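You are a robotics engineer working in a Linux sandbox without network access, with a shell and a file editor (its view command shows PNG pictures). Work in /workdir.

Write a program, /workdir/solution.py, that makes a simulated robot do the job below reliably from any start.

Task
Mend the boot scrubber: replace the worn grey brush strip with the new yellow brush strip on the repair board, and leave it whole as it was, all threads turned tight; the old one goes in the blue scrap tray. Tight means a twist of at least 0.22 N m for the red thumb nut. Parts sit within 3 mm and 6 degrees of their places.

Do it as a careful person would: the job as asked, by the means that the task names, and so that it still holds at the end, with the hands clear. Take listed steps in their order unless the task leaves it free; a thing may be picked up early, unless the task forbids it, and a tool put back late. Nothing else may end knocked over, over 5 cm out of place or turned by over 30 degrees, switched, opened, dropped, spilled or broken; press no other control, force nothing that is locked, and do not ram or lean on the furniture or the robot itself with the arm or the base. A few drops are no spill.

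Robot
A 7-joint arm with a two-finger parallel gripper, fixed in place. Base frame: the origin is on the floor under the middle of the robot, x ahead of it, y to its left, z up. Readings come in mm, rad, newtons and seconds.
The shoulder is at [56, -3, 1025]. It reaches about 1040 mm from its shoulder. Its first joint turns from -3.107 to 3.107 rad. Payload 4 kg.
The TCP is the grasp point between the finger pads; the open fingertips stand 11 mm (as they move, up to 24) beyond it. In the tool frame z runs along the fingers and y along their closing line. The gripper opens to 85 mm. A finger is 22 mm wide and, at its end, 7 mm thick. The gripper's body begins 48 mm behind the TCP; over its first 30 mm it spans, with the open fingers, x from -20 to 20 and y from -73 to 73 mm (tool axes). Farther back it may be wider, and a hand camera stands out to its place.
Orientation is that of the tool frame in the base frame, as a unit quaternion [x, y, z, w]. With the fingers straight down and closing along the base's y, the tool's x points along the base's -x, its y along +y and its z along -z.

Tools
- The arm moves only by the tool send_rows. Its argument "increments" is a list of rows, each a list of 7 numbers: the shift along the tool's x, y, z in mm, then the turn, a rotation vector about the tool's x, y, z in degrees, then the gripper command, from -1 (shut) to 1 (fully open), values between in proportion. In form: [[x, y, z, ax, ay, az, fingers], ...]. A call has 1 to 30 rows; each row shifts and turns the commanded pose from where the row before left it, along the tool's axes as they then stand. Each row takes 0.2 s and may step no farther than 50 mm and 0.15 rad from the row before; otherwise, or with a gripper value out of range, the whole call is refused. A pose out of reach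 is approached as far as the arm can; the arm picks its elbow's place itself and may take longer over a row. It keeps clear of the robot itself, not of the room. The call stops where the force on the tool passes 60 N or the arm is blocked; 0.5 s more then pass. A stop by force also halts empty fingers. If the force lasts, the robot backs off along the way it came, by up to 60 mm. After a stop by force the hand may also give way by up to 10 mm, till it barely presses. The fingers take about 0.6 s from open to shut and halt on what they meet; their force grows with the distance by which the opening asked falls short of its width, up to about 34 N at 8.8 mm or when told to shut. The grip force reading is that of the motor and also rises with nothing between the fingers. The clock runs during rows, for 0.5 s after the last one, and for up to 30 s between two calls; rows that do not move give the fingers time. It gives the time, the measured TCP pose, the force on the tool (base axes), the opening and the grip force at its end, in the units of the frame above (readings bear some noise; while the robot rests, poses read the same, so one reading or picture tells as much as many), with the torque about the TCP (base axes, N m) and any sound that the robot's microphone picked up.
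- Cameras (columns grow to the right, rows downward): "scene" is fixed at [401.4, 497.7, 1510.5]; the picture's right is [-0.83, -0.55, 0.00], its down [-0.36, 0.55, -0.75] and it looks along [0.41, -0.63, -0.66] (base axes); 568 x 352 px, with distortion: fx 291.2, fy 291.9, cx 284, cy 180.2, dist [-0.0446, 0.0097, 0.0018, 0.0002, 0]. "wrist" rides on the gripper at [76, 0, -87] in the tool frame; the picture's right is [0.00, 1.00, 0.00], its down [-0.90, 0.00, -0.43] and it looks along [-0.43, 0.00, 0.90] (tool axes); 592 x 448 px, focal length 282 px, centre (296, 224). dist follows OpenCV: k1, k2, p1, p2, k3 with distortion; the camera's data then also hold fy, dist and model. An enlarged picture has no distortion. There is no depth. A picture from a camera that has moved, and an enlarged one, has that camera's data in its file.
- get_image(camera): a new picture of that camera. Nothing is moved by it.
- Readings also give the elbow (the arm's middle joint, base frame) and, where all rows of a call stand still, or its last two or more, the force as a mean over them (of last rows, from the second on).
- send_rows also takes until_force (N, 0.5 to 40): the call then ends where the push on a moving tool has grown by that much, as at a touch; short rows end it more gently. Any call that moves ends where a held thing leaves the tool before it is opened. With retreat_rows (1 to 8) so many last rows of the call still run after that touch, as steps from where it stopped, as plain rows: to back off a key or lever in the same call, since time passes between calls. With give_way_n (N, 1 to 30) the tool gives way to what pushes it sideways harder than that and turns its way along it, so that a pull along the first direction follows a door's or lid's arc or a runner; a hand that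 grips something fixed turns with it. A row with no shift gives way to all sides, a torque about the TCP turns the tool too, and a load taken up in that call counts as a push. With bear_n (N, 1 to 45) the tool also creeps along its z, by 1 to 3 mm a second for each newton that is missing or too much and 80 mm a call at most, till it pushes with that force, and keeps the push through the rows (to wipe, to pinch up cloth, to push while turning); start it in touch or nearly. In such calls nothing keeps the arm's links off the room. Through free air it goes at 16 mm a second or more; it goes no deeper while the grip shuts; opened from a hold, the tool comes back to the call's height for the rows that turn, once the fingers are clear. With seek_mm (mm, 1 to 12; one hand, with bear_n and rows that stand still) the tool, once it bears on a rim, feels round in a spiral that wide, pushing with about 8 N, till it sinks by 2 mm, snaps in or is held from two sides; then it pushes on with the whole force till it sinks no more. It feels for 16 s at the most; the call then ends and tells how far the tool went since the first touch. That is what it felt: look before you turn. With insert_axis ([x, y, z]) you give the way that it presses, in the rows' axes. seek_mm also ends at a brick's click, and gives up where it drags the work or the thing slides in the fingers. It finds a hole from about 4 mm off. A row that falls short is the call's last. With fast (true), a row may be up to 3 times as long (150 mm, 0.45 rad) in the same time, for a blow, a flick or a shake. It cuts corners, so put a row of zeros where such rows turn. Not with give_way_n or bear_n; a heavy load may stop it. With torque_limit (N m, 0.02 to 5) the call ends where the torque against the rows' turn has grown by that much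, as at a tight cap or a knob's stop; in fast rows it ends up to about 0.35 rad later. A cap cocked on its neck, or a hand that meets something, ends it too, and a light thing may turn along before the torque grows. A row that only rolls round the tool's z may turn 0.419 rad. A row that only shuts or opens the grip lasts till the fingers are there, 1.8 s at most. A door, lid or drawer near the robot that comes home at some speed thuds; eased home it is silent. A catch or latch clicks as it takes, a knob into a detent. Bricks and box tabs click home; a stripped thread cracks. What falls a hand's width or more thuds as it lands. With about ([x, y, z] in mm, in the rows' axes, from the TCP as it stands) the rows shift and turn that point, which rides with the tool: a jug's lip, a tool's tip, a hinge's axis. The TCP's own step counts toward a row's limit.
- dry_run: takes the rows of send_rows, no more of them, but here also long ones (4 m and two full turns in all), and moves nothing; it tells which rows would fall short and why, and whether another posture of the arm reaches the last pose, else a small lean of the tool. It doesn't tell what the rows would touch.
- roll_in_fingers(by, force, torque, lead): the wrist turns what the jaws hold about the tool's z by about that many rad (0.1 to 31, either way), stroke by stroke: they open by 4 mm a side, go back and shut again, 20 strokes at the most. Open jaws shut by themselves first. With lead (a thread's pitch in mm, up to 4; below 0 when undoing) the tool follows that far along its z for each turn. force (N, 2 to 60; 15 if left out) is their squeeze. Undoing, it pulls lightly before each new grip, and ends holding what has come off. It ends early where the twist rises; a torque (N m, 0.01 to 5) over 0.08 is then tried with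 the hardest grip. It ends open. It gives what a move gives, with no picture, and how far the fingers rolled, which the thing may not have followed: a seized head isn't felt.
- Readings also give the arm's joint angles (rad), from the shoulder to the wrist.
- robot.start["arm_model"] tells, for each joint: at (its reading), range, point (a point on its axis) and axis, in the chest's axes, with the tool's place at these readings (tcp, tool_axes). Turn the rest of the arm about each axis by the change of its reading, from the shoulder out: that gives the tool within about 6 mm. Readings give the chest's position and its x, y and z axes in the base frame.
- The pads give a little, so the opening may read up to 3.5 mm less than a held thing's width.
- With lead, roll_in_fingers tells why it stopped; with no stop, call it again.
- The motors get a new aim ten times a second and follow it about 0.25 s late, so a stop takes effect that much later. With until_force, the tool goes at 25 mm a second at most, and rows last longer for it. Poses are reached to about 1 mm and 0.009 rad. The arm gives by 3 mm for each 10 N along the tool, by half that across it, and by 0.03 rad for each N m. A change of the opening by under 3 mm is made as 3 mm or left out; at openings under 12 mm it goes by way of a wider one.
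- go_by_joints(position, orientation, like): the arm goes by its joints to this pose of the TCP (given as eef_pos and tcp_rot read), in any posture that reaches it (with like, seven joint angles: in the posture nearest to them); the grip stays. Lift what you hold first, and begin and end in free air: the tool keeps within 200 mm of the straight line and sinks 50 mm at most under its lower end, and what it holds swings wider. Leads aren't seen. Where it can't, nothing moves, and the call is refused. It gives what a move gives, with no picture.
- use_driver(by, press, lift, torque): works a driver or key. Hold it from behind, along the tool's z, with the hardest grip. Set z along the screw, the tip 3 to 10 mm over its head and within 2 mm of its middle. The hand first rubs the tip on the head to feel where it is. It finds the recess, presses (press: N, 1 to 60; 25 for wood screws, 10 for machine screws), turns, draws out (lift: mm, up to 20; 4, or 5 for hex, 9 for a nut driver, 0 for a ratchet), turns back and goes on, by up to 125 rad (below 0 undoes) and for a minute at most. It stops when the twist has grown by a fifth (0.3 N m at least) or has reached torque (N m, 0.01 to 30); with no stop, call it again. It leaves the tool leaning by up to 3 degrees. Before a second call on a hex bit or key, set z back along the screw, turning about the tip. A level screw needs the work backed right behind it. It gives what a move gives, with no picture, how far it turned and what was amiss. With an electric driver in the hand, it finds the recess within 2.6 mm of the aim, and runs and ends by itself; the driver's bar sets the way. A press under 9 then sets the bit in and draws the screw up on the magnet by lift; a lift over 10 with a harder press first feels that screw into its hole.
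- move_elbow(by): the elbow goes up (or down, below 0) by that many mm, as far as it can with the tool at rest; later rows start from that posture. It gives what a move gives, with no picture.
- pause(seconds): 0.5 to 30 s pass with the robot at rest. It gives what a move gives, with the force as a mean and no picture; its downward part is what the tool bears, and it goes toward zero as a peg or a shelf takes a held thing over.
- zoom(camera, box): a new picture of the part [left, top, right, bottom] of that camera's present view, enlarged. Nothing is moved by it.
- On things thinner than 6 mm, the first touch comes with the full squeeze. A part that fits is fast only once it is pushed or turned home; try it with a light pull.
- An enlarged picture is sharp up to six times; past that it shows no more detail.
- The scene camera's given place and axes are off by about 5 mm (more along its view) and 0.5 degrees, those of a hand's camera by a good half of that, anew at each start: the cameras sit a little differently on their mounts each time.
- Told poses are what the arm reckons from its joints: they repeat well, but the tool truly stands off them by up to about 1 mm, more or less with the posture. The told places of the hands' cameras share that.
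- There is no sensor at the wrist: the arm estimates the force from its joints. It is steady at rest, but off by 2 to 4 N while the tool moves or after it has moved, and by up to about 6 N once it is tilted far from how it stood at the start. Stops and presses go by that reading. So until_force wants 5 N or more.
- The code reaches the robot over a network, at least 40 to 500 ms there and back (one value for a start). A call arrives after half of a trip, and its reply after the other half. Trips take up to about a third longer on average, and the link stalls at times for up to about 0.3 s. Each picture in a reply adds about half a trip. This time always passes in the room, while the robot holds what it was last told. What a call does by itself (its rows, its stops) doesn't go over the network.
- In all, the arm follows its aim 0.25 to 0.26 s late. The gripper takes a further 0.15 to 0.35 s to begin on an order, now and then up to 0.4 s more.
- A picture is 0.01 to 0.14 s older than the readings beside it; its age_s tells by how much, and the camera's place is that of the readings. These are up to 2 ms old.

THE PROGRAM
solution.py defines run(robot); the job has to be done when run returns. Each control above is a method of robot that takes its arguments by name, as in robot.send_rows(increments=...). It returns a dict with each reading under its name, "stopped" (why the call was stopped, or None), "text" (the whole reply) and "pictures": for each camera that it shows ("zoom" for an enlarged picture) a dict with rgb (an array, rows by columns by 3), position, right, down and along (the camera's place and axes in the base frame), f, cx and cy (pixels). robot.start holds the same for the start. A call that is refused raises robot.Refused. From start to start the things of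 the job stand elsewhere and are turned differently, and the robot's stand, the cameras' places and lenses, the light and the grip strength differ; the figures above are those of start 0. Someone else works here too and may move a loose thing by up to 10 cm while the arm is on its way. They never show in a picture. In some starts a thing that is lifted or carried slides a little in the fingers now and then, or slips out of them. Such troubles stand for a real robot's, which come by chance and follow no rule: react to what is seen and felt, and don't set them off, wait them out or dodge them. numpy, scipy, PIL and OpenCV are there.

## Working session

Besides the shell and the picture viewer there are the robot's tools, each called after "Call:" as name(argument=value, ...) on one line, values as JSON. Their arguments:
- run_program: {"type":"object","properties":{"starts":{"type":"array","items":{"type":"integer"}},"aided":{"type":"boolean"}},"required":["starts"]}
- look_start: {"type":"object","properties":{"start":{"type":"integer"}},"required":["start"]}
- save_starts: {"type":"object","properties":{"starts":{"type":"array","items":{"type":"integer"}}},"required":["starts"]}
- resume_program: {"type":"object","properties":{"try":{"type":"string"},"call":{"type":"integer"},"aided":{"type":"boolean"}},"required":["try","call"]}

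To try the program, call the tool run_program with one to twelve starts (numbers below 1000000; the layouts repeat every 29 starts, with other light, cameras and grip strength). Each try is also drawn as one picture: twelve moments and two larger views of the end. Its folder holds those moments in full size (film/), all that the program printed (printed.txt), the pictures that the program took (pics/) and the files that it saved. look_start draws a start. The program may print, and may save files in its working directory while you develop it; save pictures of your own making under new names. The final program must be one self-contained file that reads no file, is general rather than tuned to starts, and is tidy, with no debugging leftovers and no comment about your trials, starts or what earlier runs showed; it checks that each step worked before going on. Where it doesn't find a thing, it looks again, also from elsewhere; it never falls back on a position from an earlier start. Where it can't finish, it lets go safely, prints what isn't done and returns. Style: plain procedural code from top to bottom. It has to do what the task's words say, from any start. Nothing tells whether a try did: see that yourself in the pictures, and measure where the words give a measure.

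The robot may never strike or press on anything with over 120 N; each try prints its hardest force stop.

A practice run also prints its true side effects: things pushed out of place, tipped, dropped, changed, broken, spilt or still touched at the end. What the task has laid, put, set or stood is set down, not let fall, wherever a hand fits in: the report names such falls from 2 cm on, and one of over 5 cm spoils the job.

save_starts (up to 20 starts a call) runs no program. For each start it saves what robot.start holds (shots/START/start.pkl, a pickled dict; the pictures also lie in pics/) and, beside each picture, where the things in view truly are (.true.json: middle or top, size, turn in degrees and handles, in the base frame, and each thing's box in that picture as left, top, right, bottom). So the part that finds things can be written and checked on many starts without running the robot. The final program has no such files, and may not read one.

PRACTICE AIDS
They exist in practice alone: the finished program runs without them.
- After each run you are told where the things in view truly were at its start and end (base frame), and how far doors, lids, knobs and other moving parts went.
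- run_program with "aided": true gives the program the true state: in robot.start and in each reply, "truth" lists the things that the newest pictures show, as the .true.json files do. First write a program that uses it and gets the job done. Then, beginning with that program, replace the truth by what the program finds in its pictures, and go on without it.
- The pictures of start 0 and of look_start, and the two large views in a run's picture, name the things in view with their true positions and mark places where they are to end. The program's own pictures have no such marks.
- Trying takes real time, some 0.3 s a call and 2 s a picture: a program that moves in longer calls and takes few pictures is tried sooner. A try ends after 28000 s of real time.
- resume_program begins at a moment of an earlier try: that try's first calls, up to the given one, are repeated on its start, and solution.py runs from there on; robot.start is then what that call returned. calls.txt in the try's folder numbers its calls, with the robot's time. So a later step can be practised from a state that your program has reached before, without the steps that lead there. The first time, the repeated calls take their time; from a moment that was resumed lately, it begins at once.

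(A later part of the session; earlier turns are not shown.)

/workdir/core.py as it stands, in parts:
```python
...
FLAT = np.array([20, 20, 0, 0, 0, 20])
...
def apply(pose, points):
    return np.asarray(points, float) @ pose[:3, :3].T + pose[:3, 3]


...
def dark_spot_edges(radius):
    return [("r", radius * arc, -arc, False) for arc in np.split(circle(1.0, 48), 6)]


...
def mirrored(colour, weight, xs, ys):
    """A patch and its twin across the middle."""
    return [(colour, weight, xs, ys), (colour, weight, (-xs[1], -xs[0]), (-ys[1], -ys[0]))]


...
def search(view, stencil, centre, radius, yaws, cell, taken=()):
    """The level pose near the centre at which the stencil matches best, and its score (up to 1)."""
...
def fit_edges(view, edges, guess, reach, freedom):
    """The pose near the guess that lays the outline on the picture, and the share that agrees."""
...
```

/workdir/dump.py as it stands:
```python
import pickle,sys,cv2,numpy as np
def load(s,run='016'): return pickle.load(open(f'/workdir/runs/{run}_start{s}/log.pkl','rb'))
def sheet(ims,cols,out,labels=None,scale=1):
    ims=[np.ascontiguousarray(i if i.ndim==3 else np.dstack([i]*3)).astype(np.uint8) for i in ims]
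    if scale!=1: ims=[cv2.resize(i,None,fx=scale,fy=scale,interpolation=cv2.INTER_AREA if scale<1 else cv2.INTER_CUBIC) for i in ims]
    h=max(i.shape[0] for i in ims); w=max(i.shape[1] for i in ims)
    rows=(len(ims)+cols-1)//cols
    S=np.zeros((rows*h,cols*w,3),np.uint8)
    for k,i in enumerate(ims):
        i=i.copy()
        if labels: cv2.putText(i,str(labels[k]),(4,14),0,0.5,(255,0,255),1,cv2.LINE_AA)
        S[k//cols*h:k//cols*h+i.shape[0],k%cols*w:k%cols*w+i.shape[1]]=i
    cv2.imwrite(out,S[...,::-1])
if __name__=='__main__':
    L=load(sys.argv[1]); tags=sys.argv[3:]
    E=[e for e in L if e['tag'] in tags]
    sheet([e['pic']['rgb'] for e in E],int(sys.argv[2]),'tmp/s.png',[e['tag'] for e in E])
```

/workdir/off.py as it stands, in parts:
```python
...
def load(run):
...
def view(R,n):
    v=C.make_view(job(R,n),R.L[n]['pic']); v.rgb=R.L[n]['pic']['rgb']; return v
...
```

```bash
cd /workdir && sed -n 800,1140p core.py; cat devwrap.py; cat mk.sh
```

```text
    if abs(job.reply["opening"] - part.width + 0.5) > 3.5:
        raise LookupError(f"the fingers missed the {part.name}")


def take_hold(job, part):
    """Notes that the gripped part now rides with the hand, square to the finger pads."""
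    in_hand = np.linalg.inv(tool_pose(job)) @ part.pose
    if part.kind != "nut":
        pitch = np.degrees(np.arctan2(-in_hand[0, 2], -in_hand[2, 2]))
        in_hand = moved(moved(pose_at(in_hand[:3, 3] * [1, 0, 1]), (0, 0, 0, 0, pitch, 0)), (0, 0, 0, 180, 0, 0)) \
            @ pose_at(0, 0 if in_hand[0, 0] > 0 else 180)
    job.held, job.in_hand = part, in_hand


def measure_hold(job):
    """Looks at how the held part sits in the fingers; tells whether it could be made out."""
    part = job.held
    pose = measure(job, part, tool_pose(job) @ job.in_hand, PINCHED)
    if pose is not None:
        part.pose, job.in_hand = pose, np.linalg.inv(tool_pose(job)) @ pose
    return pose is not None


def release(job):
    part, job.held = job.held, None
    set_fingers(job, part.opening)
    rise(job)


def pick_up(job, part):
    reach_for(job, part)
    if part.kind == "nut" and on_seat(job, part):
        unscrew(job, part)
    else:
        grip(job, part)
        take_hold(job, part)
    rise(job)


def tool_for(job, target):
    """The tool pose that holds the part at the target, with room for the fingers and little roll."""
    part = job.held
    turns = {"nut": range(0, 360, 15), "strip": (0, 180), "brush": (0,)}[part.kind]
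    tools = [target @ pose_at(0, turn) @ np.linalg.inv(job.in_hand) for turn in turns]
    if part.kind == "nut":
        return max(tools, key=lambda tool: min(hand_room(job, part, tool), 8) - 0.03 * abs(heading(job, tool)))
    return min(tools, key=lambda tool: abs(heading(job, tool)))


def set_down(job, target):
    """Lowers the held part onto the target and lets go; tells whether it met the ground there."""
    if lower(job, raised(tool_for(job, target), 25)) < 3:
        measure_hold(job)
        if 2 < lower(job, raised(tool_for(job, target), -12), force=6.0) < 22:
            release(job)
            return True
    rise(job)
    return False


def free_places(job, part, wish, margin):
    """Poses on the board, turned like the wish, with room round the part: the best come first."""
    spots = apply(job.board, plan_grid(0, BOARD_HALF[1], 5.0).reshape(-1, 3))
    xs, ys = (np.linspace(min(box[axis][0] for box in part.boxes), max(box[axis][1] for box in part.boxes), count)
              for axis, count in ((0, 11), (1, 3)))
    outlines = spots[:, None] + apply(pose_at(UP, yaw_of(wish)), list(product(xs, ys, [0])))
    to_edge = (BOARD_HALF - np.abs(apply(np.linalg.inv(job.board), outlines)[..., :2])).min(axis=(1, 2))
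    spots, outlines, to_edge = (values[to_edge > 0] for values in (spots, outlines, to_edge))
    room = room_for(outlines, others(job, part)).min(axis=1)
    score = np.minimum(room, margin) + np.minimum(to_edge, 15) - 0.1 * np.linalg.norm(spots - wish[:3, 3], axis=1)
    free = room > 8
    while free.any():
        best = spots[np.argmax(np.where(free, score, -np.inf))]
        yield pose_at(best + part.height * UP, yaw_of(wish))
        free &= np.linalg.norm(spots - best, axis=1) > 30


def park(job):
    """Sets the held part down on the board, near its resting place and clear of everything else."""
    part = job.held
    for turn in (0, 90):
        targets = free_places(job, part, job.frame.pose @ part.rest @ pose_at(0, turn), 13)
        tools = ((target, tool_for(job, target)) for target in targets)
        usable = (pair for pair in tools if can_reach(job, pair[1]) and hand_room(job, part, pair[1]) > 4)
        for target, tool in islice(usable, 3):
            travel(job, tool)
            if set_down(job, target):
                return
    raise RuntimeError(f"there is no free place for the {part.name}")


def handle(job, part, put):
    """Picks the part up and puts it, starting over after a slip, a miss or a failed check."""
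    for _ in range(6):
        try:
            pick_up(job, part)
            if put(job, part):
                return
            if job.held:
                park(job)
        except LookupError as mishap:
            print(f"Trying again: {mishap}.")
            set_fingers(job, part.opening)
    raise RuntimeError(f"the {part.name} couldn't be put in its place")


# ---------------------------------------------------------------- the thumb nuts

def regrip(job, nut, wrist):
    """Opens, rolls the wrist to this heading, centres on the nut and grips it again."""
    set_fingers(job, nut.opening)
    roll(job, heading(job, tool_pose(job)) - wrist)
    pose = measure(job, nut, level(nut.pose))
    if pose is None or apart(pose, nut.pose) > 5:
        raise LookupError(f"the {nut.name} isn't on its stud")
    nut.pose = pose
    settle(job, hand_over(pose_at(pose[:3, 3] + nut.rise * UP, yaw_of(tool_pose(job)))), 0.9)
    grip(job, nut)


def height_over_seat(job, part):
    return part.pose[2, 3] - seat_of(job, part)[2, 3]


def unscrew(job, nut):
    """Turns the nut until a light pull lifts it off its stud."""
    for _ in range(20):
        regrip(job, nut, -HALF_STROKE)
        take_hold(job, nut)
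        roll(job, -2 * HALF_STROKE, THREAD_PITCH)
        if height_over_seat(job, nut) > THREAD_LENGTH - 0.5:
            before = job.reply["eef_pos"][2]
            stopped = send(job, [[0, 0, -1.25, 0, 0, 0]] * 4, until_force=7)
            if job.reply["eef_pos"][2] > before + 2.5:
                return
            if not stopped:
                send(job, [[0, 0, 5, 0, 0, 0]])
        job.held = None
    raise RuntimeError(f"the {nut.name} won't come off")


def measure_stud(job, nut):
    """The middle of the stud's tip, a dark spot over the side brush; None if it isn't seen."""
    tip = raised(seat_of(job, nut), STUD_TOP - NUT_TOP)
    view = look(job, tip[:3, 3], 15)
    stencil = [("wood", -2, (-1.5, 1.5), (-2, 2)), ("wood", 1, (-6, -3.5), (-3, 3))]
    stencil += mirrored("wood", 0.5, (-2, 2), (4.5, 7))
    pose, score = search(view, stencil, tip[:3, 3], 6, [yaw_of(tool_pose(job))], 0.25)
    pose, share = fit_edges(view, dark_spot_edges(2.0), pose, 1.2, FLAT * [1, 1, 0, 0, 0, 0])
    return pose[:3, 3] if score > 0.5 and share > 0.7 else None


def start_nut(job, nut):
    """Sets the held nut onto its stud; tells whether it has sunk onto the tip."""
    for _ in range(4):
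        travel(job, hand_over(seat_of(job, nut) @ pose_at((-25, 0, 0))))
        tip = measure_stud(job, nut)
        if tip is None:
            find_frame(job)
            continue
        if not measure_hold(job) or tilt_of(job.in_hand) > 4:
            return False
        foot = apply(job.in_hand, -nut.height * UP)
        tool = hand_over(pose_at(tip, HALF_STROKE - heading(job, pose_at(tip)))) @ pose_at(-foot)
        go(job, raised(tool, 9))
        go(job, raised(tool, 3))
        settle(job, raised(tool, 3))
        if lower(job, raised(tool, -7), force=6.0) > 5:
            feel_in(job)
        if -6 < job.reply["eef_pos"][2] - tool[2, 3] < -2:
            return True
    return False


def screw_on(job, nut):
    """Puts the held nut on its stud and turns it tight."""
    if not start_nut(job, nut):
        return False
    send(job, [[0, 0, 0.7, 0, 0, 0]])
    roll(job, 2 * HALF_STROKE, THREAD_PITCH)
    job.held = None
    for _ in range(20):
        regrip(job, nut, HALF_STROKE)
        if roll(job, 2 * HALF_STROKE, THREAD_PITCH, torque_limit=TWIST_LIMIT):
            # A tight nut is down on the side brush and stops a short turn from a fresh grip as well.
            regrip(job, nut, 30)
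            if roll(job, 60, step=7.0, torque_limit=TWIST_LIMIT) and height_over_seat(job, nut) < 1.5:
                set_fingers(job, nut.opening)
                rise(job)
                return True
    set_fingers(job, nut.opening)
    return False


# ---------------------------------------------------------------- the strips and side brushes

def put_aside(job, part):
    park(job)
    return True


def put_in_tray(job, strip):
    """Lays the held strip in the middle of the scrap tray and checks that it lies there."""
    tray = job.tray
    for _ in range(5):
        target = raised(tray.pose, TRAY_FLOOR + strip.height - tray.height)
        travel(job, tool_for(job, target))
        lower(job, raised(tool_for(job, target), tray.height + 12))
        pose = measure(job, tray, tray.pose)
        if pose is not None and apart(pose, tray.pose, tray.length) < 6 and set_down(job, target):
            break
        find(job, tray)
    else:
        return False
    strip.seat = None
    find(job, tray)
    pose = measure(job, strip, level(strip.pose))
    return pose is not None and np.all(np.abs(apply(np.linalg.inv(tray.pose), pose[:3, 3])) < (25, 22, 15))


def sight_frame(job, part):
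    """Measures the frame from over the held part's seat, with the load out of the way."""
    for _ in range(3):
        aside = (0, 60, 0) if part.kind == "brush" else (0, 0, 0)
        travel(job, tool_for(job, seat_of(job, part) @ pose_at(aside)))
        if measure_frame(job):
            return
        find_frame(job)
    raise RuntimeError("the scrubber's frame can't be seen well enough")


def line_up(job, target, height):
    """Brings the held part to this height over the target, allowing for how it sits in the fingers."""
    lower(job, raised(tool_for(job, target), height + 7))
    measure_hold(job)
    tool = tool_for(job, target)
    lower(job, raised(tool, height))
    settle(job, raised(tool, height))
    return tool


def slide_on_brush(job, target):
    """Lowers the held side brush down its stud and past the frame's wall."""
    tool = line_up(job, target, STUD_TOP - STRIP_TOP + 3)
    over_wall = raised(tool, WALL_TOP - STRIP_TOP + 3)
    if lower(job, over_wall) > 3:
        feel_in(job)
    else:
        settle(job, over_wall)
    lower(job, raised(tool, -4))


def slide_in_strip(job, target):
    """Lowers the held strip between the walls and then the lugs; it tips if an end catches."""
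    strip = job.held
    for edge in (WALL_TOP, LUG_TOP):
        gate = edge - (STRIP_TOP - strip.height)
        tool = line_up(job, target, gate + 3)
        lower(job, raised(tool, gate - 9))
        measure_hold(job)
        if tilt_of(strip.pose) > 1.5 or height_over_seat(job, strip) > gate - 3:
            return


def sits_right(job, part):
    """Looks whether the part lies flat and square in its seat."""
    pose = measure(job, part, part.pose)
    if pose is None:
        return False
    part.pose = pose
    return apart(pose, turned_like(part, seat_of(job, part), pose), part.length) < 2.6


def put_in_seat(job, part):
    """Fits the held strip into its slot, or the side brush onto its stud."""
    nudge = np.zeros(3)
    for across, turn in [(0, 0), (0, 0), (0.8, 0.4), (-0.8, -0.4), (0.8, -0.4), (-0.8, 0.4)]:
        sight_frame(job, part)
        target = pose_at(nudge) @ seat_of(job, part) @ pose_at((0, across, 0), turn)
        travel(job, tool_for(job, target))
        (slide_on_brush if part.kind == "brush" else slide_in_strip)(job, target)
        if sits_right(job, part):
            release(job)
            return sits_right(job, part)
        if tilt_of(part.pose) > 1.5:
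            nudge -= 0.6 * np.sign(part.pose[2, 0]) * level(part.pose)[:3, 0]  # away from the end that caught
    return False


def check_whole(job):
    """Looks once more at everything that was put back."""
    for part in job.brushes:
        travel(job, level(part.pose) @ choose_grasp(job, part))
        if not sits_right(job, part):
            raise RuntimeError(f"the {part.name} doesn't sit right")


def let_go(job):
    """Sets down whatever is still held and takes the hand up, clear of the work."""
    if job.frame is None:
        return
    try:
        if job.held:
            park(job)
    except (RuntimeError, LookupError):
        if job.held:
            lower(job, raised(tool_pose(job), job.frame.pose[2, 3] - job.reply["eef_pos"][2]), force=6.0)
    job.held = None
    set_fingers(job, 50)
    travel(job, hand_over(job.frame.pose @ pose_at((-130, 0, 280)), lean=20))


def run(robot):
    job = SimpleNamespace(robot=robot, reply=robot.start, wrist=robot.start["pictures"]["wrist"], fingers=1.0,
                          mount=np.zeros(6), frame=None, held=None)
    job.camera_in_tool = np.linalg.inv(tool_pose(job)) @ camera_pose(job.wrist)
    job.shoulder = np.array(robot.start["chest position"]) + [60, 0, 0]
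    steps = [
        ("find the scrubber, the new strip and the tray", lambda: take_stock(job)),
        ("take off the thumb nuts", lambda: [handle(job, nut, put_aside) for nut in job.nuts]),
        ("take off the side brushes", lambda: [handle(job, brush, put_aside) for brush in job.brushes]),
        ("pick out the worn strip", lambda: pick_out_worn_strip(job)),
        ("lay the worn strip in the scrap tray", lambda: handle(job, job.worn, put_in_tray)),
        ("fit the new strip", lambda: handle(job, job.spare, put_in_seat)),
        ("put back the side brushes", lambda: [handle(job, brush, put_in_seat) for brush in job.brushes[::-1]]),
        ("screw on and tighten the thumb nuts", lambda: [handle(job, nut, screw_on) for nut in job.nuts]),
        ("check the scrubber", lambda: check_whole(job)),
    ]
    try:
        while steps:
            steps[0][1]()
            steps.pop(0)
        print("The scrubber is mended.")
    except (RuntimeError, robot.Refused) as trouble:
        print(f"Stopped: {trouble}. Not done: {'; '.join(name for name, _ in steps)}.")
    let_go(job)


# ======================= development wrapper (not part of the final program)
import pickle as _pk, time as _t, traceback as _tb, functools as _ft
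_F = open('trace.txt', 'w'); _LOG = []; _D = [0]; _N = [0]; _T = {}
def _fmt(x):
    if isinstance(x, np.ndarray) and x.shape == (4, 4):
        e = Rotation.from_matrix(x[:3, :3]).as_euler('ZYX', degrees=True)
        return '<%.1f %.1f %.1f|%.1f %.1f %.1f>' % (*x[:3, 3], *e)
    if isinstance(x, SimpleNamespace): return getattr(x, 'name', '')
    if isinstance(x, np.ndarray): return str(np.round(x, 2).tolist()) if x.size < 12 else ''
    if isinstance(x, (float, np.floating)): return '%.2f' % x
    if isinstance(x, tuple): return '(' + ','.join(map(_fmt, x)) + ')'
    if isinstance(x, (list, range)): return ''
    if callable(x): return x.__name__
    return str(x)
def _w(*a): print('  ' * _D[0] + ' '.join(map(str, a)), file=_F, flush=True)
def _traced(f, block):
    @_ft.wraps(f)
    def g(*a, **k):
        head = f.__name__ + ' ' + ' '.join(x for x in map(_fmt, a) if x)
        if block: _w('>', head); _D[0] += 1
        try: r = f(*a, **k)
        finally: _D[0] -= block
        if not block: _w(f.__name__, '->', _fmt(r))
        elif r is not None: _w('<', f.__name__, _fmt(r))
        if f.__name__ == 'calibrate' and r: _w('mount', _fmt(a[0].mount), _fmt(a[0].frame.pose))
        if f.__name__ in ('measure', 'spot') and r is not None and _T.get('t'):
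            t = min((t for t in _T['t'] if 'centre' in t and a[1].kind in t['name'].replace('brush strip', 'strip')), key=lambda t: np.linalg.norm(np.array(t['centre'][:2]) - r[:2, 3]), default=None)
            if t: _w('   truth', t['centre'], t['yaw'], t['tilt'], t['foot_top_z'])
        return r
    return g
for _n in '''take_stock survey calibrate find_board find find_frame measure_frame measure pick_out_worn_strip handle pick_up reach_for settle lower
 sight_scrubber line_up slide_on_brush slide_in_strip feel_in regrip unscrew start_nut screw_on measure_stud park set_down put_in_tray put_in_seat slide_home sits_right sight_frame check_whole let_go spot stand_up'''.split():
    if _n in globals(): globals()[_n] = _traced(globals()[_n], 1)
for _n in 'search fit_edges choose_grasp'.split(): globals()[_n] = _traced(globals()[_n], 0)
class _Proxy:
    def __init__(s, r): s.r = r; s.start = r.start; s.Refused = r.Refused; s.last = r.start
    def __getattr__(s, name):
        def call(**k):
            _N[0] += 1
            r = getattr(s.r, name)(**k)
            if r.get('pictures') and 'truth' in r: _T['t'] = r['truth']
            if 'eef_pos' in r:
                s.last = r; p = pose_at(r['eef_pos']); p[:3, :3] = Rotation.from_quat(r['tcp_rot']).as_matrix() @ np.diag([1., -1, -1])
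                inc = np.array(k.get('increments', [[0] * 7]))
                ex = [x[:70] for x in r['text'].split('\n') if not x.startswith(('time', 'eef', 'tcp', 'force', 'ft_', 'opening', 'grasp', 'joint', 'elbow', 'chest', 'mean f', 'truth'))]
                _w('#%d t%.0f' % (_N[0], r['time']), 'n%d' % len(inc), np.round(inc[:, :6].sum(0), 1).tolist(), _fmt(p), 'F', r['force'], 'T', r['ft_torque'], 'o', r['opening'], 'j7 %.2f' % r['joint angles'][6], *ex)
            else:
                pic = dict(list(r['pictures'].values())[0]); pic['rgb'] = cv2.imencode('.png', pic['rgb'])[1]
                _LOG.append(dict(n=_N[0], pic=pic, truth=r.get('truth'), reply={q: s.last[q] for q in ('eef_pos', 'tcp_rot', 'opening', 'time')}))
                _w('#%d' % _N[0], name, k.get('box', ''))
            return r
        return call
_run = run
def run(robot):
    p = _Proxy(robot)
    try: _run(p)
    except Exception: _tb.print_exc(limit=-4)
    finally:
        _pk.dump(_LOG, open('log.pkl', 'wb')); print('calls', _N[0], 'time', p.last['time'])
#!/bin/bash
cd /workdir; cat core.py devwrap.py > solution.py; python3 -c "import ast;ast.parse(open('solution.py').read())" && python3 -m pyflakes core.py 2>/dev/null; wc -l core.py
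```

```bash
cd /workdir && cat tmp/h4.py; cat off.py; cat reg.py; cat lib.py; cat tv.sh
```

```text
import sys; sys.path.insert(0,'/workdir')
from reg import *
import glob
ims=[];lab=[]
stencil = [("wood", -2, (-1.5, 1.5), (-2, 2)), ("wood", 1, (-6, -3.5), (-3, 3))]+C.mirrored("wood", 0.5, (-2, 2), (4.5, 7))
stencil2 = [("dark", 2, (-1.3, 1.3), (-1.3, 1.3)), ("dark", -1, (-3, 3), (-3, 3)), ("wood", 1, (-6, -3.5), (-3, 3))]
for run in sorted(glob.glob('/workdir/runs/022_*')):
    run=run.split('/')[-1]; R=load(run)
    for m in list(re.finditer(r'> measure_stud (\w+).*\n *#(\d+) zoom.*\n *search -> \('+P,R.txt))[:3]:
        n=int(m[2]); v=view(R,n); tip=C.apply(R.frame,(0,95 if m[1]=='left' else -95,C.STUD_TOP)); o=[]
        for st in (stencil,stencil2):
            g,sc=C.search(v,st,tip,6,[0],0.25); p,sh=C.fit_edges(v,C.dark_spot_edges(2.0),g,1.2,C.FLAT*[1,1,0,0,0,0])
            o+=[(g[:2,3]-tip[:2]).round(1),'%.2f'%sc,(p[:2,3]-tip[:2]).round(1),'%.2f |'%sh]
        print(run[4:],n,*o)
"""offline helpers for logs of the dev wrapper"""
import pickle,re,cv2,numpy as np
from types import SimpleNamespace
import core as C
from dump import sheet
def load(run):
    L=pickle.load(open(f'/workdir/runs/{run}/log.pkl','rb'))
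    for e in L:
        e['pic']['rgb']=cv2.imdecode(e['pic']['rgb'],1)
    txt=open(f'/workdir/runs/{run}/trace.txt').read()
    m=re.findall(r'mount (\[.*?\]) <(\S+) (\S+) (\S+)\|(\S+)',txt)
    R=SimpleNamespace(L={e['n']:e for e in L},txt=txt,name=run)
    if m:
        m=m[-1]; R.mount=np.array(eval(m[0])); R.frame=C.pose_at([float(x) for x in m[1:4]],float(m[4]))
    else: R.mount=np.zeros(6)
    g=[int(x) for x in re.findall(r'#(\d+) get_image',txt)]
    R.white=C.white_of(R.L[g[-1] if g else min(R.L)]['pic']['rgb'])
    return R
def job(R,n):
    e=R.L[n]; return SimpleNamespace(white=R.white,mount=R.mount,reply=e['reply'],held=None)
def view(R,n):
    v=C.make_view(job(R,n),R.L[n]['pic']); v.rgb=R.L[n]['pic']['rgb']; return v
def overlay(v,edges,pose,reach=0.8,s=2):
    im=cv2.resize(v.rgb,None,fx=s,fy=s,interpolation=cv2.INTER_CUBIC)
    seen=cv2.resize(v.layers['seen'],None,fx=s,fy=s); im=(im*(0.6+0.4*seen[...,None])).astype(np.uint8)
    t=C.trace_edges(v,edges,pose,reach); px=C.project(v,C.apply(pose,t[:,:3])); miss=np.sum((px-t[:,3:5])*t[:,5:7],1)
    for r,p,m in zip(t,px,miss):
        col=(0,255,0) if r[7] and abs(m)<0.7 else (255,0,0) if r[7] else (255,0,255)
        cv2.circle(im,tuple(int(round(x)) for x in (p+0.5)*s-0.5),1,col,-1)
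    return im,t,miss
def show(R,ns,cols=2,out='tmp/s.png',scale=1):
    sheet([R.L[n]['pic']['rgb'] for n in ns],cols,out,ns,scale)
"""re-run logged measure / measure_frame calls with the present core.py"""
import sys
from off import *
np.set_printoptions(precision=1,suppress=True,linewidth=200)
P=r'<(\S+) (\S+) (\S+)\|(\S+) (\S+) (\S+)>'
def mk(g):
    g=[float(x) for x in g]; p=C.pose_at(g[:3]); p[:3,:3]=C.Rotation.from_euler('ZYX',g[3:],degrees=True).as_matrix(); return p
def fmt(p): return '<%.1f %.1f %.1f|%.1f %.1f %.1f>'%(*p[:3,3],*C.Rotation.from_matrix(p[:3,:3]).as_euler('ZYX',degrees=True))
def cases(R,kind):
    for m in re.finditer(r'> measure ([a-z ]*'+kind+r') '+P+r'(.*)\n *#(\d+) zoom.*\n(?: *search.*\n)? *fit_edges -> \((.*)\)\n(?:.*< measure.*\n *truth (.*))?',R.txt):
        yield m.group(1),mk(m.groups()[1:7]),m.group(8),int(m.group(9)),m.group(10),m.group(11)
if __name__=='__main__':
    kind=sys.argv[1]
    for run in sys.argv[2:]:
        R=load(run)
        part={'strip':C.new_strip('s',None),'brush':C.new_side_brush('b',None,None)}[kind]
        for name,g,fr,n,old,tr in cases(R,kind):
            p,sh=C.fit_edges(view(R,n),part.edges,g,5.0,C.PINCHED if fr.strip() else C.LOOSE)
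            print(run[4:],n,'H' if fr.strip() else ' ',fmt(p),'%.2f'%sh,'old',old,tr)
import numpy as np, cv2
from scipy.spatial.transform import Rotation as Rot
def RD(yaw=0.0, lean=0.0):
    # yaw 0: tool x -> +base x (camera on the far side); lean>0: fingers point toward +x(base)
    return Rot.from_euler('y',-lean,degrees=True).as_matrix()@Rot.from_euler('z',yaw,degrees=True).as_matrix()@np.diag([1.,-1,-1])
def G(mm): return float(np.clip(mm/42.5-1,-1,1))
class Arm:
    def __init__(s,robot):
        s.r=robot; s.last=robot.start; s.sync(); s.g=-1.0 if s.last['grasp_force']>10 else G(s.last['opening'])
    def meas(s): return np.array(s.last['eef_pos'],float), Rot.from_quat(s.last['tcp_rot']).as_matrix()
    def sync(s): s.p,s.R=s.meas()
    def home(s,p=(550,-90,1050),R=None):
        R=RD() if R is None else R
        s.last=s.r.go_by_joints(position=list(p),orientation=Rot.from_matrix(R).as_quat().tolist(),like=[0,0.6,0,1.2,0,1.3,0]); s.p=np.array(p,float); s.R=R; s.show('home')
    def rows(s,p,R,step=40,ang=0.13,g=None):
        if g is None: g=s.g
        p=np.array(p,float)
        rv=Rot.from_matrix(s.R.T@R).as_rotvec()
        n=max(1,int(np.ceil(np.linalg.norm(p-s.p)/step)),int(np.ceil(np.linalg.norm(rv)/ang)))
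        out=[];Rc=s.R.copy();dR=Rot.from_rotvec(rv/n).as_matrix()
        for i in range(n):
            out.append([*map(float,Rc.T@(p-s.p)/n),*map(float,np.degrees(rv/n)),float(g)]);Rc=Rc@dR
        return out
    def go(s,p=None,R=None,step=40,g=None,hold=0,**kw):
        if R is None: R=s.R
        p=s.p if p is None else np.array(p,float)
        if g is not None: s.g=g
        rows=s.rows(p,R,step)+[[0,0,0,0,0,0,s.g]]*hold
        for i in range(0,len(rows),30):
            s.last=s.r.send_rows(increments=rows[i:i+30],**kw)
            if s.last['stopped']: break
        if s.last['stopped']:
            d=p-s.p; n=np.linalg.norm(d)
            if n>0: d=d/n; s.p=s.p+d*((s.meas()[0]-s.p)@d)
        else: s.p,s.R=p,R
        s.show('go %s'%np.round(p,1))
        return s.last
    def show(s,tag):
        l=s.last
        ex=[x for x in l['text'].split('\n') if not x.startswith(('time','eef','tcp','force','ft_','opening','grasp','joint','elbow','chest'))]
        print(tag,'t',l['time'],'pos',l['eef_pos'],'q',l['tcp_rot'],'F',l['force'],'T',l['ft_torque'],'open',l['opening'],l['grasp_force'],ex)
    def roll(s,**kw):
        s.last=s.r.roll_in_fingers(**kw); s.sync(); s.show('roll %s'%kw); return s.last
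    def pic(s,names=()):
        r=s.r.get_image(camera='wrist')
        for t in r.get('truth',[]):
            if any(n in t['name'] for n in names): print('    ',t['name'],t.get('centre'),t.get('yaw'),t.get('tilt'),t.get('foot_top_z'))
        return r['pictures']['wrist']
    def spin(s,deg,dz=0.0,g=None,pre=0,step=23.5,**kw):
        # deg>0: clockwise from above (tighten); dz along tool z
        if g is not None: s.g=g
        n=max(1,int(np.ceil(abs(deg)/step)))
        rows=[[0,0,0,0,0,0,s.g]]*pre+[[0,0,dz/n,0,0,deg/n,s.g]]*n
        s.last=s.r.send_rows(increments=rows,**kw)
        f=1.0
        if s.last['stopped']:
            a=np.degrees(Rot.from_matrix(s.R.T@s.meas()[1]).as_rotvec()[2]); f=((a*np.sign(deg)+10)%360-10)/abs(deg)
        s.p=s.p+s.R[:,2]*dz*f; s.R=s.R@Rot.from_euler('z',deg*f,degrees=True).as_matrix()
        s.show('spin %.1f'%(deg*f)); print('      j7',s.last['joint angles'][6]); return s.last
#!/bin/bash
# tv.sh run pattern nth lines
f=runs/$1/trace.txt
a=$(grep -n "$2" $f | sed -n "${3:-1}p" | cut -d: -f1)
tail -n +$a $f | grep -v "choose_g\|> measure [a-z]* \|> lower\|> settle\|< measure\|< spot" | sed -E 's/ n[0-9]+ \[[^]]*\]//; s/ T \[[^]]*\]//; s/ j7 \S+//; s/stopped in row ([0-9]+): the (\w+).*/STOP\1 \2/; s/zoom \[0, 0, 592, 448\]/pic/; s/fit_edges ->/fit/' | tr -s ' ' | awk '/^ (fit|search|truth|< lower)/{printf "%s",$0; next}{printf "\n%s",$0}' | cut -c1-230 | head -${4:-60}; echo
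```

```bash
cd /workdir && cat > tmp/h4.py <<'EOF'
import sys; sys.path.insert(0,'/workdir')
from reg import *
import glob
stencil = [("wood", -2, (-0.5, 2.5), (-2, 2)), ("wood", 1, (-5, -2.5), (-3, 3))]+C.mirrored("wood", 0.5, (-2, 2), (4.5, 7))
for run in sorted(glob.glob('/workdir/runs/022_*')):
    run=run.split('/')[-1]; R=load(run)
    for m in list(re.finditer(r'> measure_stud (\w+).*\n *#(\d+) zoom.*\n *search -> \('+P,R.txt))[:3]:
        n=int(m[2]); v=view(R,n); tip=C.apply(R.frame,(0,95 if m[1]=='left' else -95,C.STUD_TOP)); o=[]
        g,sc=C.search(v,stencil,tip,6,[0],0.25); o+=[(g[:2,3]-tip[:2]).round(1),'%.2f'%sc]
        for reach in (1.2,1.6,2):
            p,sh=C.fit_edges(v,C.dark_spot_edges(2.0),g,reach,C.FLAT*[1,1,0,0,0,0])
            o+=[(p[:2,3]-tip[:2]).round(1),'%.2f |'%sh]
        print(run[4:],n,*o)
EOF
python3 tmp/h4.py
```

```text
start0 364 [ 0.2 -0.8] 0.99 [-0.1 -0.1] 1.00 | [-0.1 -0.1] 1.00 | [-0.1 -0.1] 1.00 |
start0 443 [0.  0.2] 1.00 [-0.3 -0.2] 1.00 | [-0.3 -0.2] 1.00 | [-0.3 -0.2] 1.00 |
start1 370 [ 0.  -0.8] 1.00 [ 0.1 -0.2] 1.00 | [ 0.1 -0.2] 1.00 | [ 0.1 -0.2] 1.00 |
start1 448 [-0.2  0.2] 1.00 [-0.1 -0.3] 1.00 | [-0.1 -0.3] 1.00 | [-0.1 -0.3] 1.00 |
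start12 346 [ 0.  -1.2] 0.99 [-0.3 -0.6] 1.00 | [-0.3 -0.6] 1.00 | [-0.3 -0.6] 1.00 |
start12 425 [-0.2  0.2] 1.00 [-0.3 -0.5] 1.00 | [-0.3 -0.5] 1.00 | [-0.3 -0.5] 1.00 |
start22 337 [ 0. -1.] 1.00 [ 0.1 -0.4] 1.00 | [ 0.1 -0.4] 1.00 | [ 0.1 -0.4] 1.00 |
start22 415 [0.2 0.2] 1.00 [ 0.3 -0.5] 1.00 | [ 0.3 -0.5] 1.00 | [ 0.3 -0.5] 1.00 |
start25 339 [-0.2 -0.5] 1.00 [-0.3  0. ] 1.00 | [-0.3  0. ] 1.00 | [-0.3  0. ] 1.00 |
start25 417 [0.  0.8] 1.00 [-0. -0.] 1.00 | [-0. -0.] 1.00 | [-0. -0.] 1.00 |
start26 341 [ 0.5 -1.2] 1.00 [ 0.1 -0.5] 1.00 | [ 0.1 -0.5] 1.00 | [ 0.1 -0.5] 1.00 |
start26 420 [0.8 0.2] 0.99 [ 0.4 -0.4] 1.00 | [ 0.4 -0.4] 1.00 | [ 0.4 -0.4] 1.00 |
start28 336 [ 0.  -0.8] 1.00 [-0.1 -0. ] 1.00 | [-0.1 -0. ] 1.00 | [-0.1 -0. ] 1.00 |
start28 416 [0. 0.] 1.00 [ 0.2 -0.3] 1.00 | [ 0.2 -0.3] 1.00 | [ 0.2 -0.3] 1.00 |
start4 348 [ 0.  -0.8] 1.00 [ 0.1 -0.1] 1.00 | [ 0.1 -0.1] 1.00 | [ 0.1 -0.1] 1.00 |
start4 453 [-0.2  0.5] 1.00 [-0.3 -0.1] 1.00 | [-0.3 -0.1] 1.00 | [-0.3 -0.1] 1.00 |
start4 460 [-0.2  0.5] 1.00 [-0.2  0.2] 1.00 | [-0.2  0.2] 1.00 | [-0.2  0.2] 1.00 |
```

```bash
cd /workdir && python3 - <<'EOF'
s=open('core.py').read()
s=s.replace('''stencil = [("wood", -2, (-1.5, 1.5), (-2, 2)), ("wood", 1, (-6, -3.5), (-3, 3))]''','''stencil = [("wood", -2, (-0.5, 2.5), (-2, 2)), ("wood", 1, (-5, -2.5), (-3, 3))]''')
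s=s.replace('''dark_spot_edges(2.0), pose, 1.2, FLAT''','''dark_spot_edges(2.0), pose, 1.6, FLAT''')
open('core.py','w').write(s)
EOF
./mk.sh; cp core.py tmp/core_v3.py
```

```text
1135 core.py
```

Call:
run_program(starts=[0,3,9,17,23,4], aided=true)

```text
start 0: the program ran to its end; ended at 831 s after 480 calls; force stops 0; side effects: none; picture: runs/023_start0/film.png
truly, at the start (base frame, mm): yellow brush strip middle [569.0, -190.0, 786.0], turned -90.0 degrees; yellow brush strip middle [625.0, -15.0, 778.0], turned 0.0 degrees; yellow brush strip middle [677.0, -190.0, 786.0], turned -90.0 degrees; yellow brush strip middle [731.0, -190.0, 786.0], turned -90.0 degrees; black side brush middle [650.0, -105.0, 821.0], turned -90.0 degrees; black side brush middle [650.0, -275.0, 821.0], turned 90.0 degrees; red thumb nut middle [650.0, -95.0, 865.0], turned -90.0 degrees; red thumb nut middle [650.0, -285.0, 865.0], turned -90.0 degrees; worn grey brush strip middle [623.0, -190.0, 785.0], turned -90.0 degrees; scrap tray top [625.0, 88.0, 763.0], turned -90.0 degrees
truly, at the end (base frame, mm): yellow brush strip middle [569.0, -190.0, 786.0], turned -90.0 degrees; yellow brush strip middle [624.0, -190.0, 786.0], turned -90.0 degrees; yellow brush strip middle [678.0, -190.0, 786.0], turned -90.0 degrees; yellow brush strip middle [732.0, -190.0, 786.0], turned -90.0 degrees; black side brush middle [651.0, -105.0, 821.0], turned -90.0 degrees; black side brush middle [651.0, -274.0, 821.0], turned 90.0 degrees; red thumb nut middle [650.0, -95.0, 865.0], turned 160.0 degrees; red thumb nut middle [650.0, -285.0, 865.0], turned 119.0 degrees; worn grey brush strip middle [626.0, 88.0, 781.0], turned 0.0 degrees; scrap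 tray top [625.0, 88.0, 763.0], turned -90.0 degrees; boot scrubber frame middle [650.0, -190.0, 813.0], turned -90.0 degrees; repair board middle [625.0, -190.0, 754.0], turned -90.0 degrees; blue scrap tray middle [625.0, 88.0, 774.0], turned -90.0 degrees
The scrubber is mended.
calls 480 time 831.1

start 3: the program ran to its end; ended at 920 s after 486 calls; force stops 0; side effects: none; picture: runs/023_start3/film.png
truly, at the start (base frame, mm): yellow brush strip middle [569.0, -40.0, 786.0], turned -90.0 degrees; yellow brush strip middle [604.0, 111.0, 778.0], turned -178.0 degrees; yellow brush strip middle [677.0, -40.0, 786.0], turned -90.0 degrees; yellow brush strip middle [731.0, -40.0, 786.0], turned -90.0 degrees; black side brush middle [650.0, 44.0, 821.0], turned -90.0 degrees; black side brush middle [650.0, -125.0, 821.0], turned 90.0 degrees; red thumb nut middle [650.0, 55.0, 865.0], turned -90.0 degrees; red thumb nut middle [650.0, -135.0, 865.0], turned -90.0 degrees; worn grey brush strip middle [623.0, -40.0, 785.0], turned -90.0 degrees; scrap tray top [625.0, 238.0, 763.0], turned -90.0 degrees; blue scrap tray middle [625.0, 238.0, 774.0], turned -90.0 degrees; yellow duster middle [548.0, 429.0, 767.0], its own corners [[456.0, 463.0, 751.0], [459.0, 380.0, 759.0], [640.0, 427.0, 751.0], [559.0, 534.0, 751.0]], 28% lying open
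truly, at the end (base frame, mm): yellow brush strip middle [569.0, -41.0, 786.0], turned -90.0 degrees; yellow brush strip middle [622.0, -41.0, 786.0], turned 90.0 degrees; yellow brush strip middle [677.0, -41.0, 786.0], turned -90.0 degrees; yellow brush strip middle [731.0, -41.0, 786.0], turned -90.0 degrees; black side brush middle [650.0, 43.0, 821.0], turned -90.0 degrees; black side brush middle [651.0, -125.0, 821.0], turned 90.0 degrees; red thumb nut middle [508.0, 25.0, 767.0], turned 12.0 degrees; red thumb nut middle [622.0, -190.0, 767.0], turned 0.0 degrees; worn grey brush strip middle [626.0, 237.0, 781.0], turned 0.0 degrees; scrap tray top [625.0, 238.0, 763.0], turned -90.0 degrees; boot scrubber frame middle [650.0, -41.0, 813.0], turned -90.0 degrees; repair board middle [625.0, -40.0, 754.0], turned -90.0 degrees; blue scrap tray middle [625.0, 238.0, 774.0], turned -90.0 degrees
Trying again: the new strip slipped out of the fingers.
Trying again: the right thumb nut slipped out of the fingers.
Trying again: the right thumb nut slipped out of the fingers.
Stopped: the right thumb nut couldn't be put in its place. Not done: screw on and tighten the thumb nuts; check the scrubber.
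calls 486 time 919.8

start 9: the program ran to its end; ended at 963 s after 524 calls; force stops 0; side effects: none; picture: runs/023_start9/film.png
truly, at the start (base frame, mm): yellow brush strip middle [569.0, -140.0, 786.0], turned -90.0 degrees; yellow brush strip middle [541.0, 60.0, 778.0], turned -178.0 degrees; yellow brush strip middle [677.0, -140.0, 786.0], turned -90.0 degrees; yellow brush strip middle [731.0, -140.0, 786.0], turned -90.0 degrees; black side brush middle [650.0, -56.0, 821.0], turned -90.0 degrees; black side brush middle [650.0, -225.0, 821.0], turned 90.0 degrees; red thumb nut middle [650.0, -45.0, 865.0], turned -90.0 degrees; red thumb nut middle [650.0, -235.0, 865.0], turned -90.0 degrees; worn grey brush strip middle [623.0, -140.0, 785.0], turned -90.0 degrees; scrap tray top [625.0, 138.0, 763.0], turned -90.0 degrees; boot scrubber frame middle [650.0, -140.0, 813.0], turned -90.0 degrees; repair board middle [625.0, -140.0, 754.0], turned -90.0 degrees; blue scrap tray middle [625.0, 138.0, 774.0], turned -90.0 degrees
truly, at the end (base frame, mm): yellow brush strip middle [568.0, -140.0, 786.0], turned -90.0 degrees; yellow brush strip middle [623.0, -141.0, 786.0], turned 90.0 degrees; yellow brush strip middle [676.0, -140.0, 786.0], turned -90.0 degrees; yellow brush strip middle [730.0, -140.0, 786.0], turned -90.0 degrees; black side brush middle [650.0, -56.0, 821.0], turned -90.0 degrees; black side brush middle [648.0, -225.0, 821.0], turned 90.0 degrees; red thumb nut middle [649.0, -45.0, 865.0], turned -117.0 degrees; red thumb nut middle [649.0, -235.0, 865.0], turned 85.0 degrees; worn grey brush strip middle [627.0, 138.0, 781.0], turned 0.0 degrees; scrap tray top [625.0, 138.0, 763.0],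 turned -90.0 degrees; boot scrubber frame middle [649.0, -140.0, 813.0], turned -90.0 degrees; repair board middle [625.0, -140.0, 754.0], turned -90.0 degrees; blue scrap tray middle [625.0, 138.0, 774.0], turned -90.0 degrees
The scrubber is mended.
calls 524 time 962.6

start 17: the program ran to its end; ended at 731 s after 331 calls; force stops 0; side effects: none; picture: runs/023_start17/film.png
truly, at the start (base frame, mm): yellow brush strip middle [669.0, -90.0, 786.0], turned -90.0 degrees; yellow brush strip middle [725.0, 85.0, 778.0], turned 0.0 degrees; yellow brush strip middle [777.0, -90.0, 786.0], turned -90.0 degrees; yellow brush strip middle [831.0, -90.0, 786.0], turned -90.0 degrees; black side brush middle [750.0, -5.0, 821.0], turned -90.0 degrees; black side brush middle [750.0, -175.0, 821.0], turned 90.0 degrees; red thumb nut middle [750.0, 5.0, 865.0], turned -90.0 degrees; red thumb nut middle [750.0, -185.0, 865.0], turned -90.0 degrees; worn grey brush strip middle [723.0, -90.0, 785.0], turned -90.0 degrees; scrap tray top [725.0, 188.0, 763.0], turned -90.0 degrees
truly, at the end (base frame, mm): yellow brush strip middle [669.0, -90.0, 786.0], turned -90.0 degrees; yellow brush strip middle [724.0, -90.0, 786.0], turned -90.0 degrees; yellow brush strip middle [777.0, -90.0, 786.0], turned -90.0 degrees; yellow brush strip middle [832.0, -91.0, 786.0], turned -90.0 degrees; black side brush middle [820.0, -18.0, 832.0], turned 135.0 degrees; black side brush middle [713.0, -328.0, 795.0], turned 90.0 degrees; red thumb nut middle [612.0, -25.0, 767.0], turned 135.0 degrees; red thumb nut middle [717.0, -269.0, 767.0], turned 150.0 degrees; worn grey brush strip middle [725.0, 186.0, 781.0], turned 0.0 degrees; scrap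 tray top [725.0, 188.0, 763.0], turned -90.0 degrees; boot scrubber frame middle [750.0, -90.0, 813.0], turned -90.0 degrees; repair board middle [725.0, -90.0, 754.0], turned -90.0 degrees; blue scrap tray middle [725.0, 188.0, 774.0], turned -90.0 degrees; boot scrubber leaflet middle [1058.0, -55.0, 883.0], turned -95.0 degrees; black polish lid middle [860.0, 310.0, 764.0], turned -80.0 degrees; black polish tin middle [860.0, 310.0, 758.0], turned -80.0 degrees
Trying again: the left side brush slipped out of the fingers.
Stopped: the fingers can't get round the left side brush. Not done: put back the side brushes; screw on and tighten the thumb nuts; check the scrubber.
calls 331 time 731.1

start 23: the program ran to its end; ended at 905 s after 513 calls; force stops 0; side effects: none; picture: runs/023_start23/film.png
truly, at the start (base frame, mm): yellow brush strip middle [519.0, -140.0, 786.0], turned -90.0 degrees; yellow brush strip middle [499.0, 55.0, 778.0], turned -5.0 degrees; yellow brush strip middle [627.0, -140.0, 786.0], turned -90.0 degrees; yellow brush strip middle [681.0, -140.0, 786.0], turned -90.0 degrees; black side brush middle [600.0, -56.0, 821.0], turned -90.0 degrees; black side brush middle [600.0, -225.0, 821.0], turned 90.0 degrees; red thumb nut middle [600.0, -45.0, 865.0], turned -90.0 degrees; red thumb nut middle [600.0, -235.0, 865.0], turned -90.0 degrees; worn grey brush strip middle [573.0, -140.0, 785.0], turned -90.0 degrees; scrap tray top [575.0, 138.0, 763.0], turned -90.0 degrees; blue scrap tray middle [575.0, 138.0, 774.0], turned -90.0 degrees; yellow duster middle [498.0, 329.0, 767.0], its own corners [[406.0, 363.0, 751.0], [408.0, 280.0, 759.0], [590.0, 327.0, 751.0], [509.0, 434.0, 751.0]], 28%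 lying open
truly, at the end (base frame, mm): yellow brush strip middle [519.0, -140.0, 786.0], turned -90.0 degrees; yellow brush strip middle [573.0, -140.0, 786.0], turned -90.0 degrees; yellow brush strip middle [627.0, -140.0, 786.0], turned -90.0 degrees; yellow brush strip middle [681.0, -140.0, 786.0], turned -90.0 degrees; black side brush middle [600.0, -55.0, 821.0], turned -90.0 degrees; black side brush middle [601.0, -224.0, 821.0], turned 90.0 degrees; red thumb nut middle [600.0, -45.0, 865.0], turned -117.0 degrees; red thumb nut middle [600.0, -235.0, 865.0], turned 106.0 degrees; worn grey brush strip middle [575.0, 138.0, 781.0], turned 0.0 degrees; scrap tray top [575.0, 138.0, 763.0], turned -90.0 degrees; boot scrubber frame middle [600.0, -140.0, 813.0], turned -90.0 degrees; repair board middle [575.0, -140.0, 754.0], turned -90.0 degrees; blue scrap tray middle [575.0, 138.0, 774.0], turned -90.0 degrees
Trying again: the left side brush slipped out of the fingers.
The scrubber is mended.
calls 513 time 905.3

start 4: the program ran to its end; ended at 987 s after 513 calls; force stops 0; side effects: none; picture: runs/023_start4/film.png
truly, at the start (base frame, mm): yellow brush strip middle [619.0, -190.0, 786.0], turned -90.0 degrees; yellow brush strip middle [596.0, -2.0, 778.0], turned -6.0 degrees; yellow brush strip middle [727.0, -190.0, 786.0], turned -90.0 degrees; yellow brush strip middle [781.0, -190.0, 786.0], turned -90.0 degrees; black side brush middle [700.0, -106.0, 821.0], turned -90.0 degrees; black side brush middle [700.0, -275.0, 821.0], turned 90.0 degrees; red thumb nut middle [700.0, -95.0, 865.0], turned -90.0 degrees; red thumb nut middle [700.0, -285.0, 865.0], turned -90.0 degrees; worn grey brush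 strip middle [673.0, -190.0, 785.0], turned -90.0 degrees; scrap tray top [675.0, 88.0, 763.0], turned -90.0 degrees; repair board middle [675.0, -190.0, 754.0], turned -90.0 degrees; boot scrubber frame middle [700.0, -190.0, 813.0], turned -90.0 degrees
truly, at the end (base frame, mm): yellow brush strip middle [620.0, -190.0, 786.0], turned -90.0 degrees; yellow brush strip middle [675.0, -191.0, 786.0], turned -90.0 degrees; yellow brush strip middle [728.0, -190.0, 786.0], turned -90.0 degrees; yellow brush strip middle [782.0, -190.0, 786.0], turned -90.0 degrees; black side brush middle [701.0, -105.0, 821.0], turned -90.0 degrees; black side brush middle [701.0, -275.0, 821.0], turned 90.0 degrees; red thumb nut middle [701.0, -95.0, 865.0], turned -110.0 degrees; red thumb nut middle [701.0, -285.0, 865.0], turned 100.0 degrees; worn grey brush strip middle [676.0, 88.0, 781.0], turned 0.0 degrees; scrap tray top [676.0, 88.0, 763.0], turned -90.0 degrees; boot scrubber frame middle [701.0, -190.0, 813.0], turned -90.0 degrees; repair board middle [675.0, -190.0, 754.0], turned -90.0 degrees; blue scrap tray middle [676.0, 88.0, 774.0], turned -90.0 degrees
The scrubber is mended.
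calls 513 time 987.1
```

```bash
cd /workdir; grep -n "slip\|left the\|fell\|thud" runs/023_start*/trace.txt | cut -c1-330; ls runs/023_start3
```

```text
runs/023_start17/trace.txt:846:        #297 t693 n18 [-0.8, -3.6, 82.1, 1.6, 4.9, 0.2] <753.1 0.7 952.4|-179.9 -0.1 -0.5> F [0.9, 2.5, -0.3] T [-0.21, 0.21, 0.27] o 0.0 j7 3.05 stopped in row 1: the held thing left the tool; the commanded pose is 
runs/023_start23/trace.txt:551:    #205 t382 n10 [25.5, -0.6, -94.7, 0.0, 0.0, 0.0] <600.4 -45.0 913.2|-0.1 -15.2 0.3> F [0.5, 0.6, 0.6] T [-0.14, 0.12, -0.05] o 0.0 j7 -0.30 stopped in row 5: the held thing left the tool; the commanded pose is 
runs/023_start3/trace.txt:683:    #250 t508 n12 [42.6, 26.2, -115.4, 0.0, 0.0, 0.0] <603.9 112.7 870.1|6.9 -19.5 -12.9> F [0.0, -1.1, -1.1] T [-0.05, -0.24, -0.25] o 0.0 j7 -0.90 stopped in row 8: the held thing left the tool; the commanded pose is 
runs/023_start3/trace.txt:1098:    #380 t722 n13 [0.2, -0.9, -132.1, 0.0, 0.0, 0.0] <622.5 -214.9 900.8|-45.1 -0.1 0.0> F [1.2, 2.2, -1.0] T [-0.54, 0.07, -0.19] o 0.0 j7 -0.33 heard: thud stopped in row 11: the held thing left the tool; the commanded pose is
runs/023_start3/trace.txt:1435:    #482 t912 n12 [-44.9, 0.2, -123.5, 0.0, 0.0, 0.0] <623.0 -189.3 867.3|-75.1 19.9 -0.0> F [0.2, -0.5, -0.7] T [-0.15, -0.16, -0.55] o 0.0 j7 -0.74 stopped in row 7: the held thing left the tool; the commanded pose is 
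calls.txt
film
film.png
log.pkl
pics
printed.txt
solution.py
trace.txt
```

View /workdir/runs/023_start17/film.png

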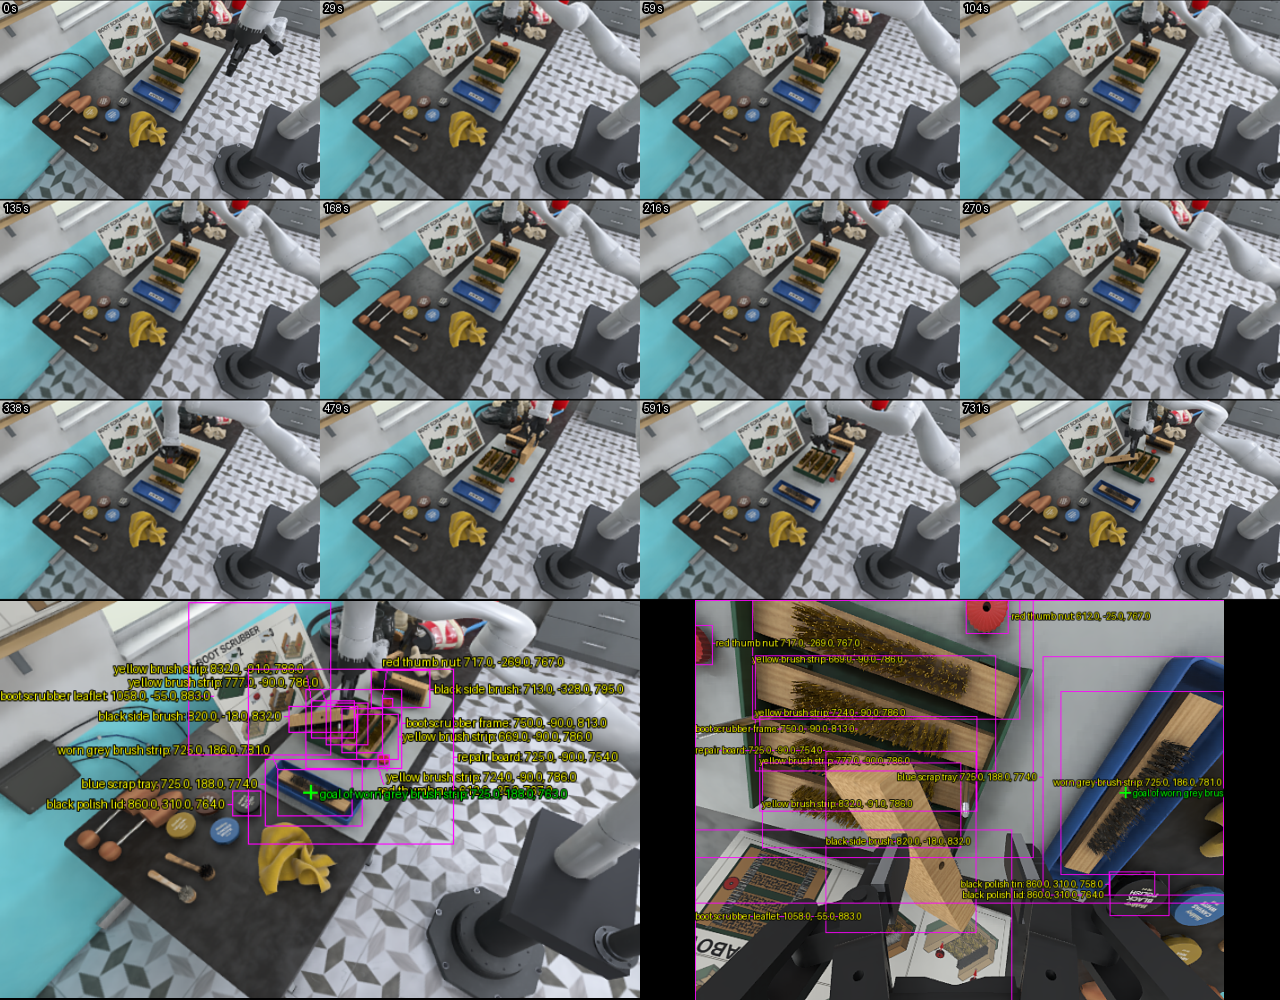

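```bash
cd /workdir && python3 - <<'EOF'
from off import *
R=load('023_start17'); ns=[n for n in R.L if n>297][:3]
ims=[R.L[n]['pic']['rgb'] for n in ns]
print([t for t in R.L[ns[0]]['truth'] if 'side brush' in t['name']])
v=view(R,ns[0]); ims.append((np.dstack([v.layers['wood'],v.layers['yellow'],v.layers['dark']])*255).astype(np.uint8))
R=load('023_start3'); n2=[n for n in R.L if n>380][:2]
ims+=[R.L[n]['pic']['rgb'] for n in n2]
print([t for t in R.L[n2[0]]['truth'] if 'nut' in t['name']])
print([t for t in R.L[n2[0]]['truth'] if 'strip' in t['name']][0])
sheet(ims,3,'tmp/s.png',ns+[0]+n2,1)
EOF
```

```text
[{'name': 'black side brush', 'centre': [820.0, -18.0, 832.0], 'size': [51.0, 200.0, 72.0], 'yaw': 135.0, 'tilt': 125, 'foot_top_z': [776.0, 887.0]}, {'name': 'black side brush', 'centre': [713.0, -328.0, 795.0], 'size': [51.0, 200.0, 72.0], 'yaw': 90.0, 'tilt': 0, 'foot_top_z': [759.0, 831.0]}]
[{'name': 'red thumb nut', 'centre': [508.0, 25.0, 767.0], 'size': [34.0, 34.0, 17.0], 'yaw': 12.0, 'tilt': 0, 'foot_top_z': [759.0, 776.0]}, {'name': 'red thumb nut', 'centre': [582.0, -182.0, 767.0], 'size': [34.0, 34.0, 17.0], 'yaw': -15.0, 'tilt': 180, 'foot_top_z': [759.0, 776.0]}]
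{'name': 'yellow brush strip', 'centre': [569.0, -41.0, 786.0], 'size': [220.0, 36.0, 39.0], 'yaw': -90.0, 'tilt': 0, 'foot_top_z': [767.0, 806.0]}
```

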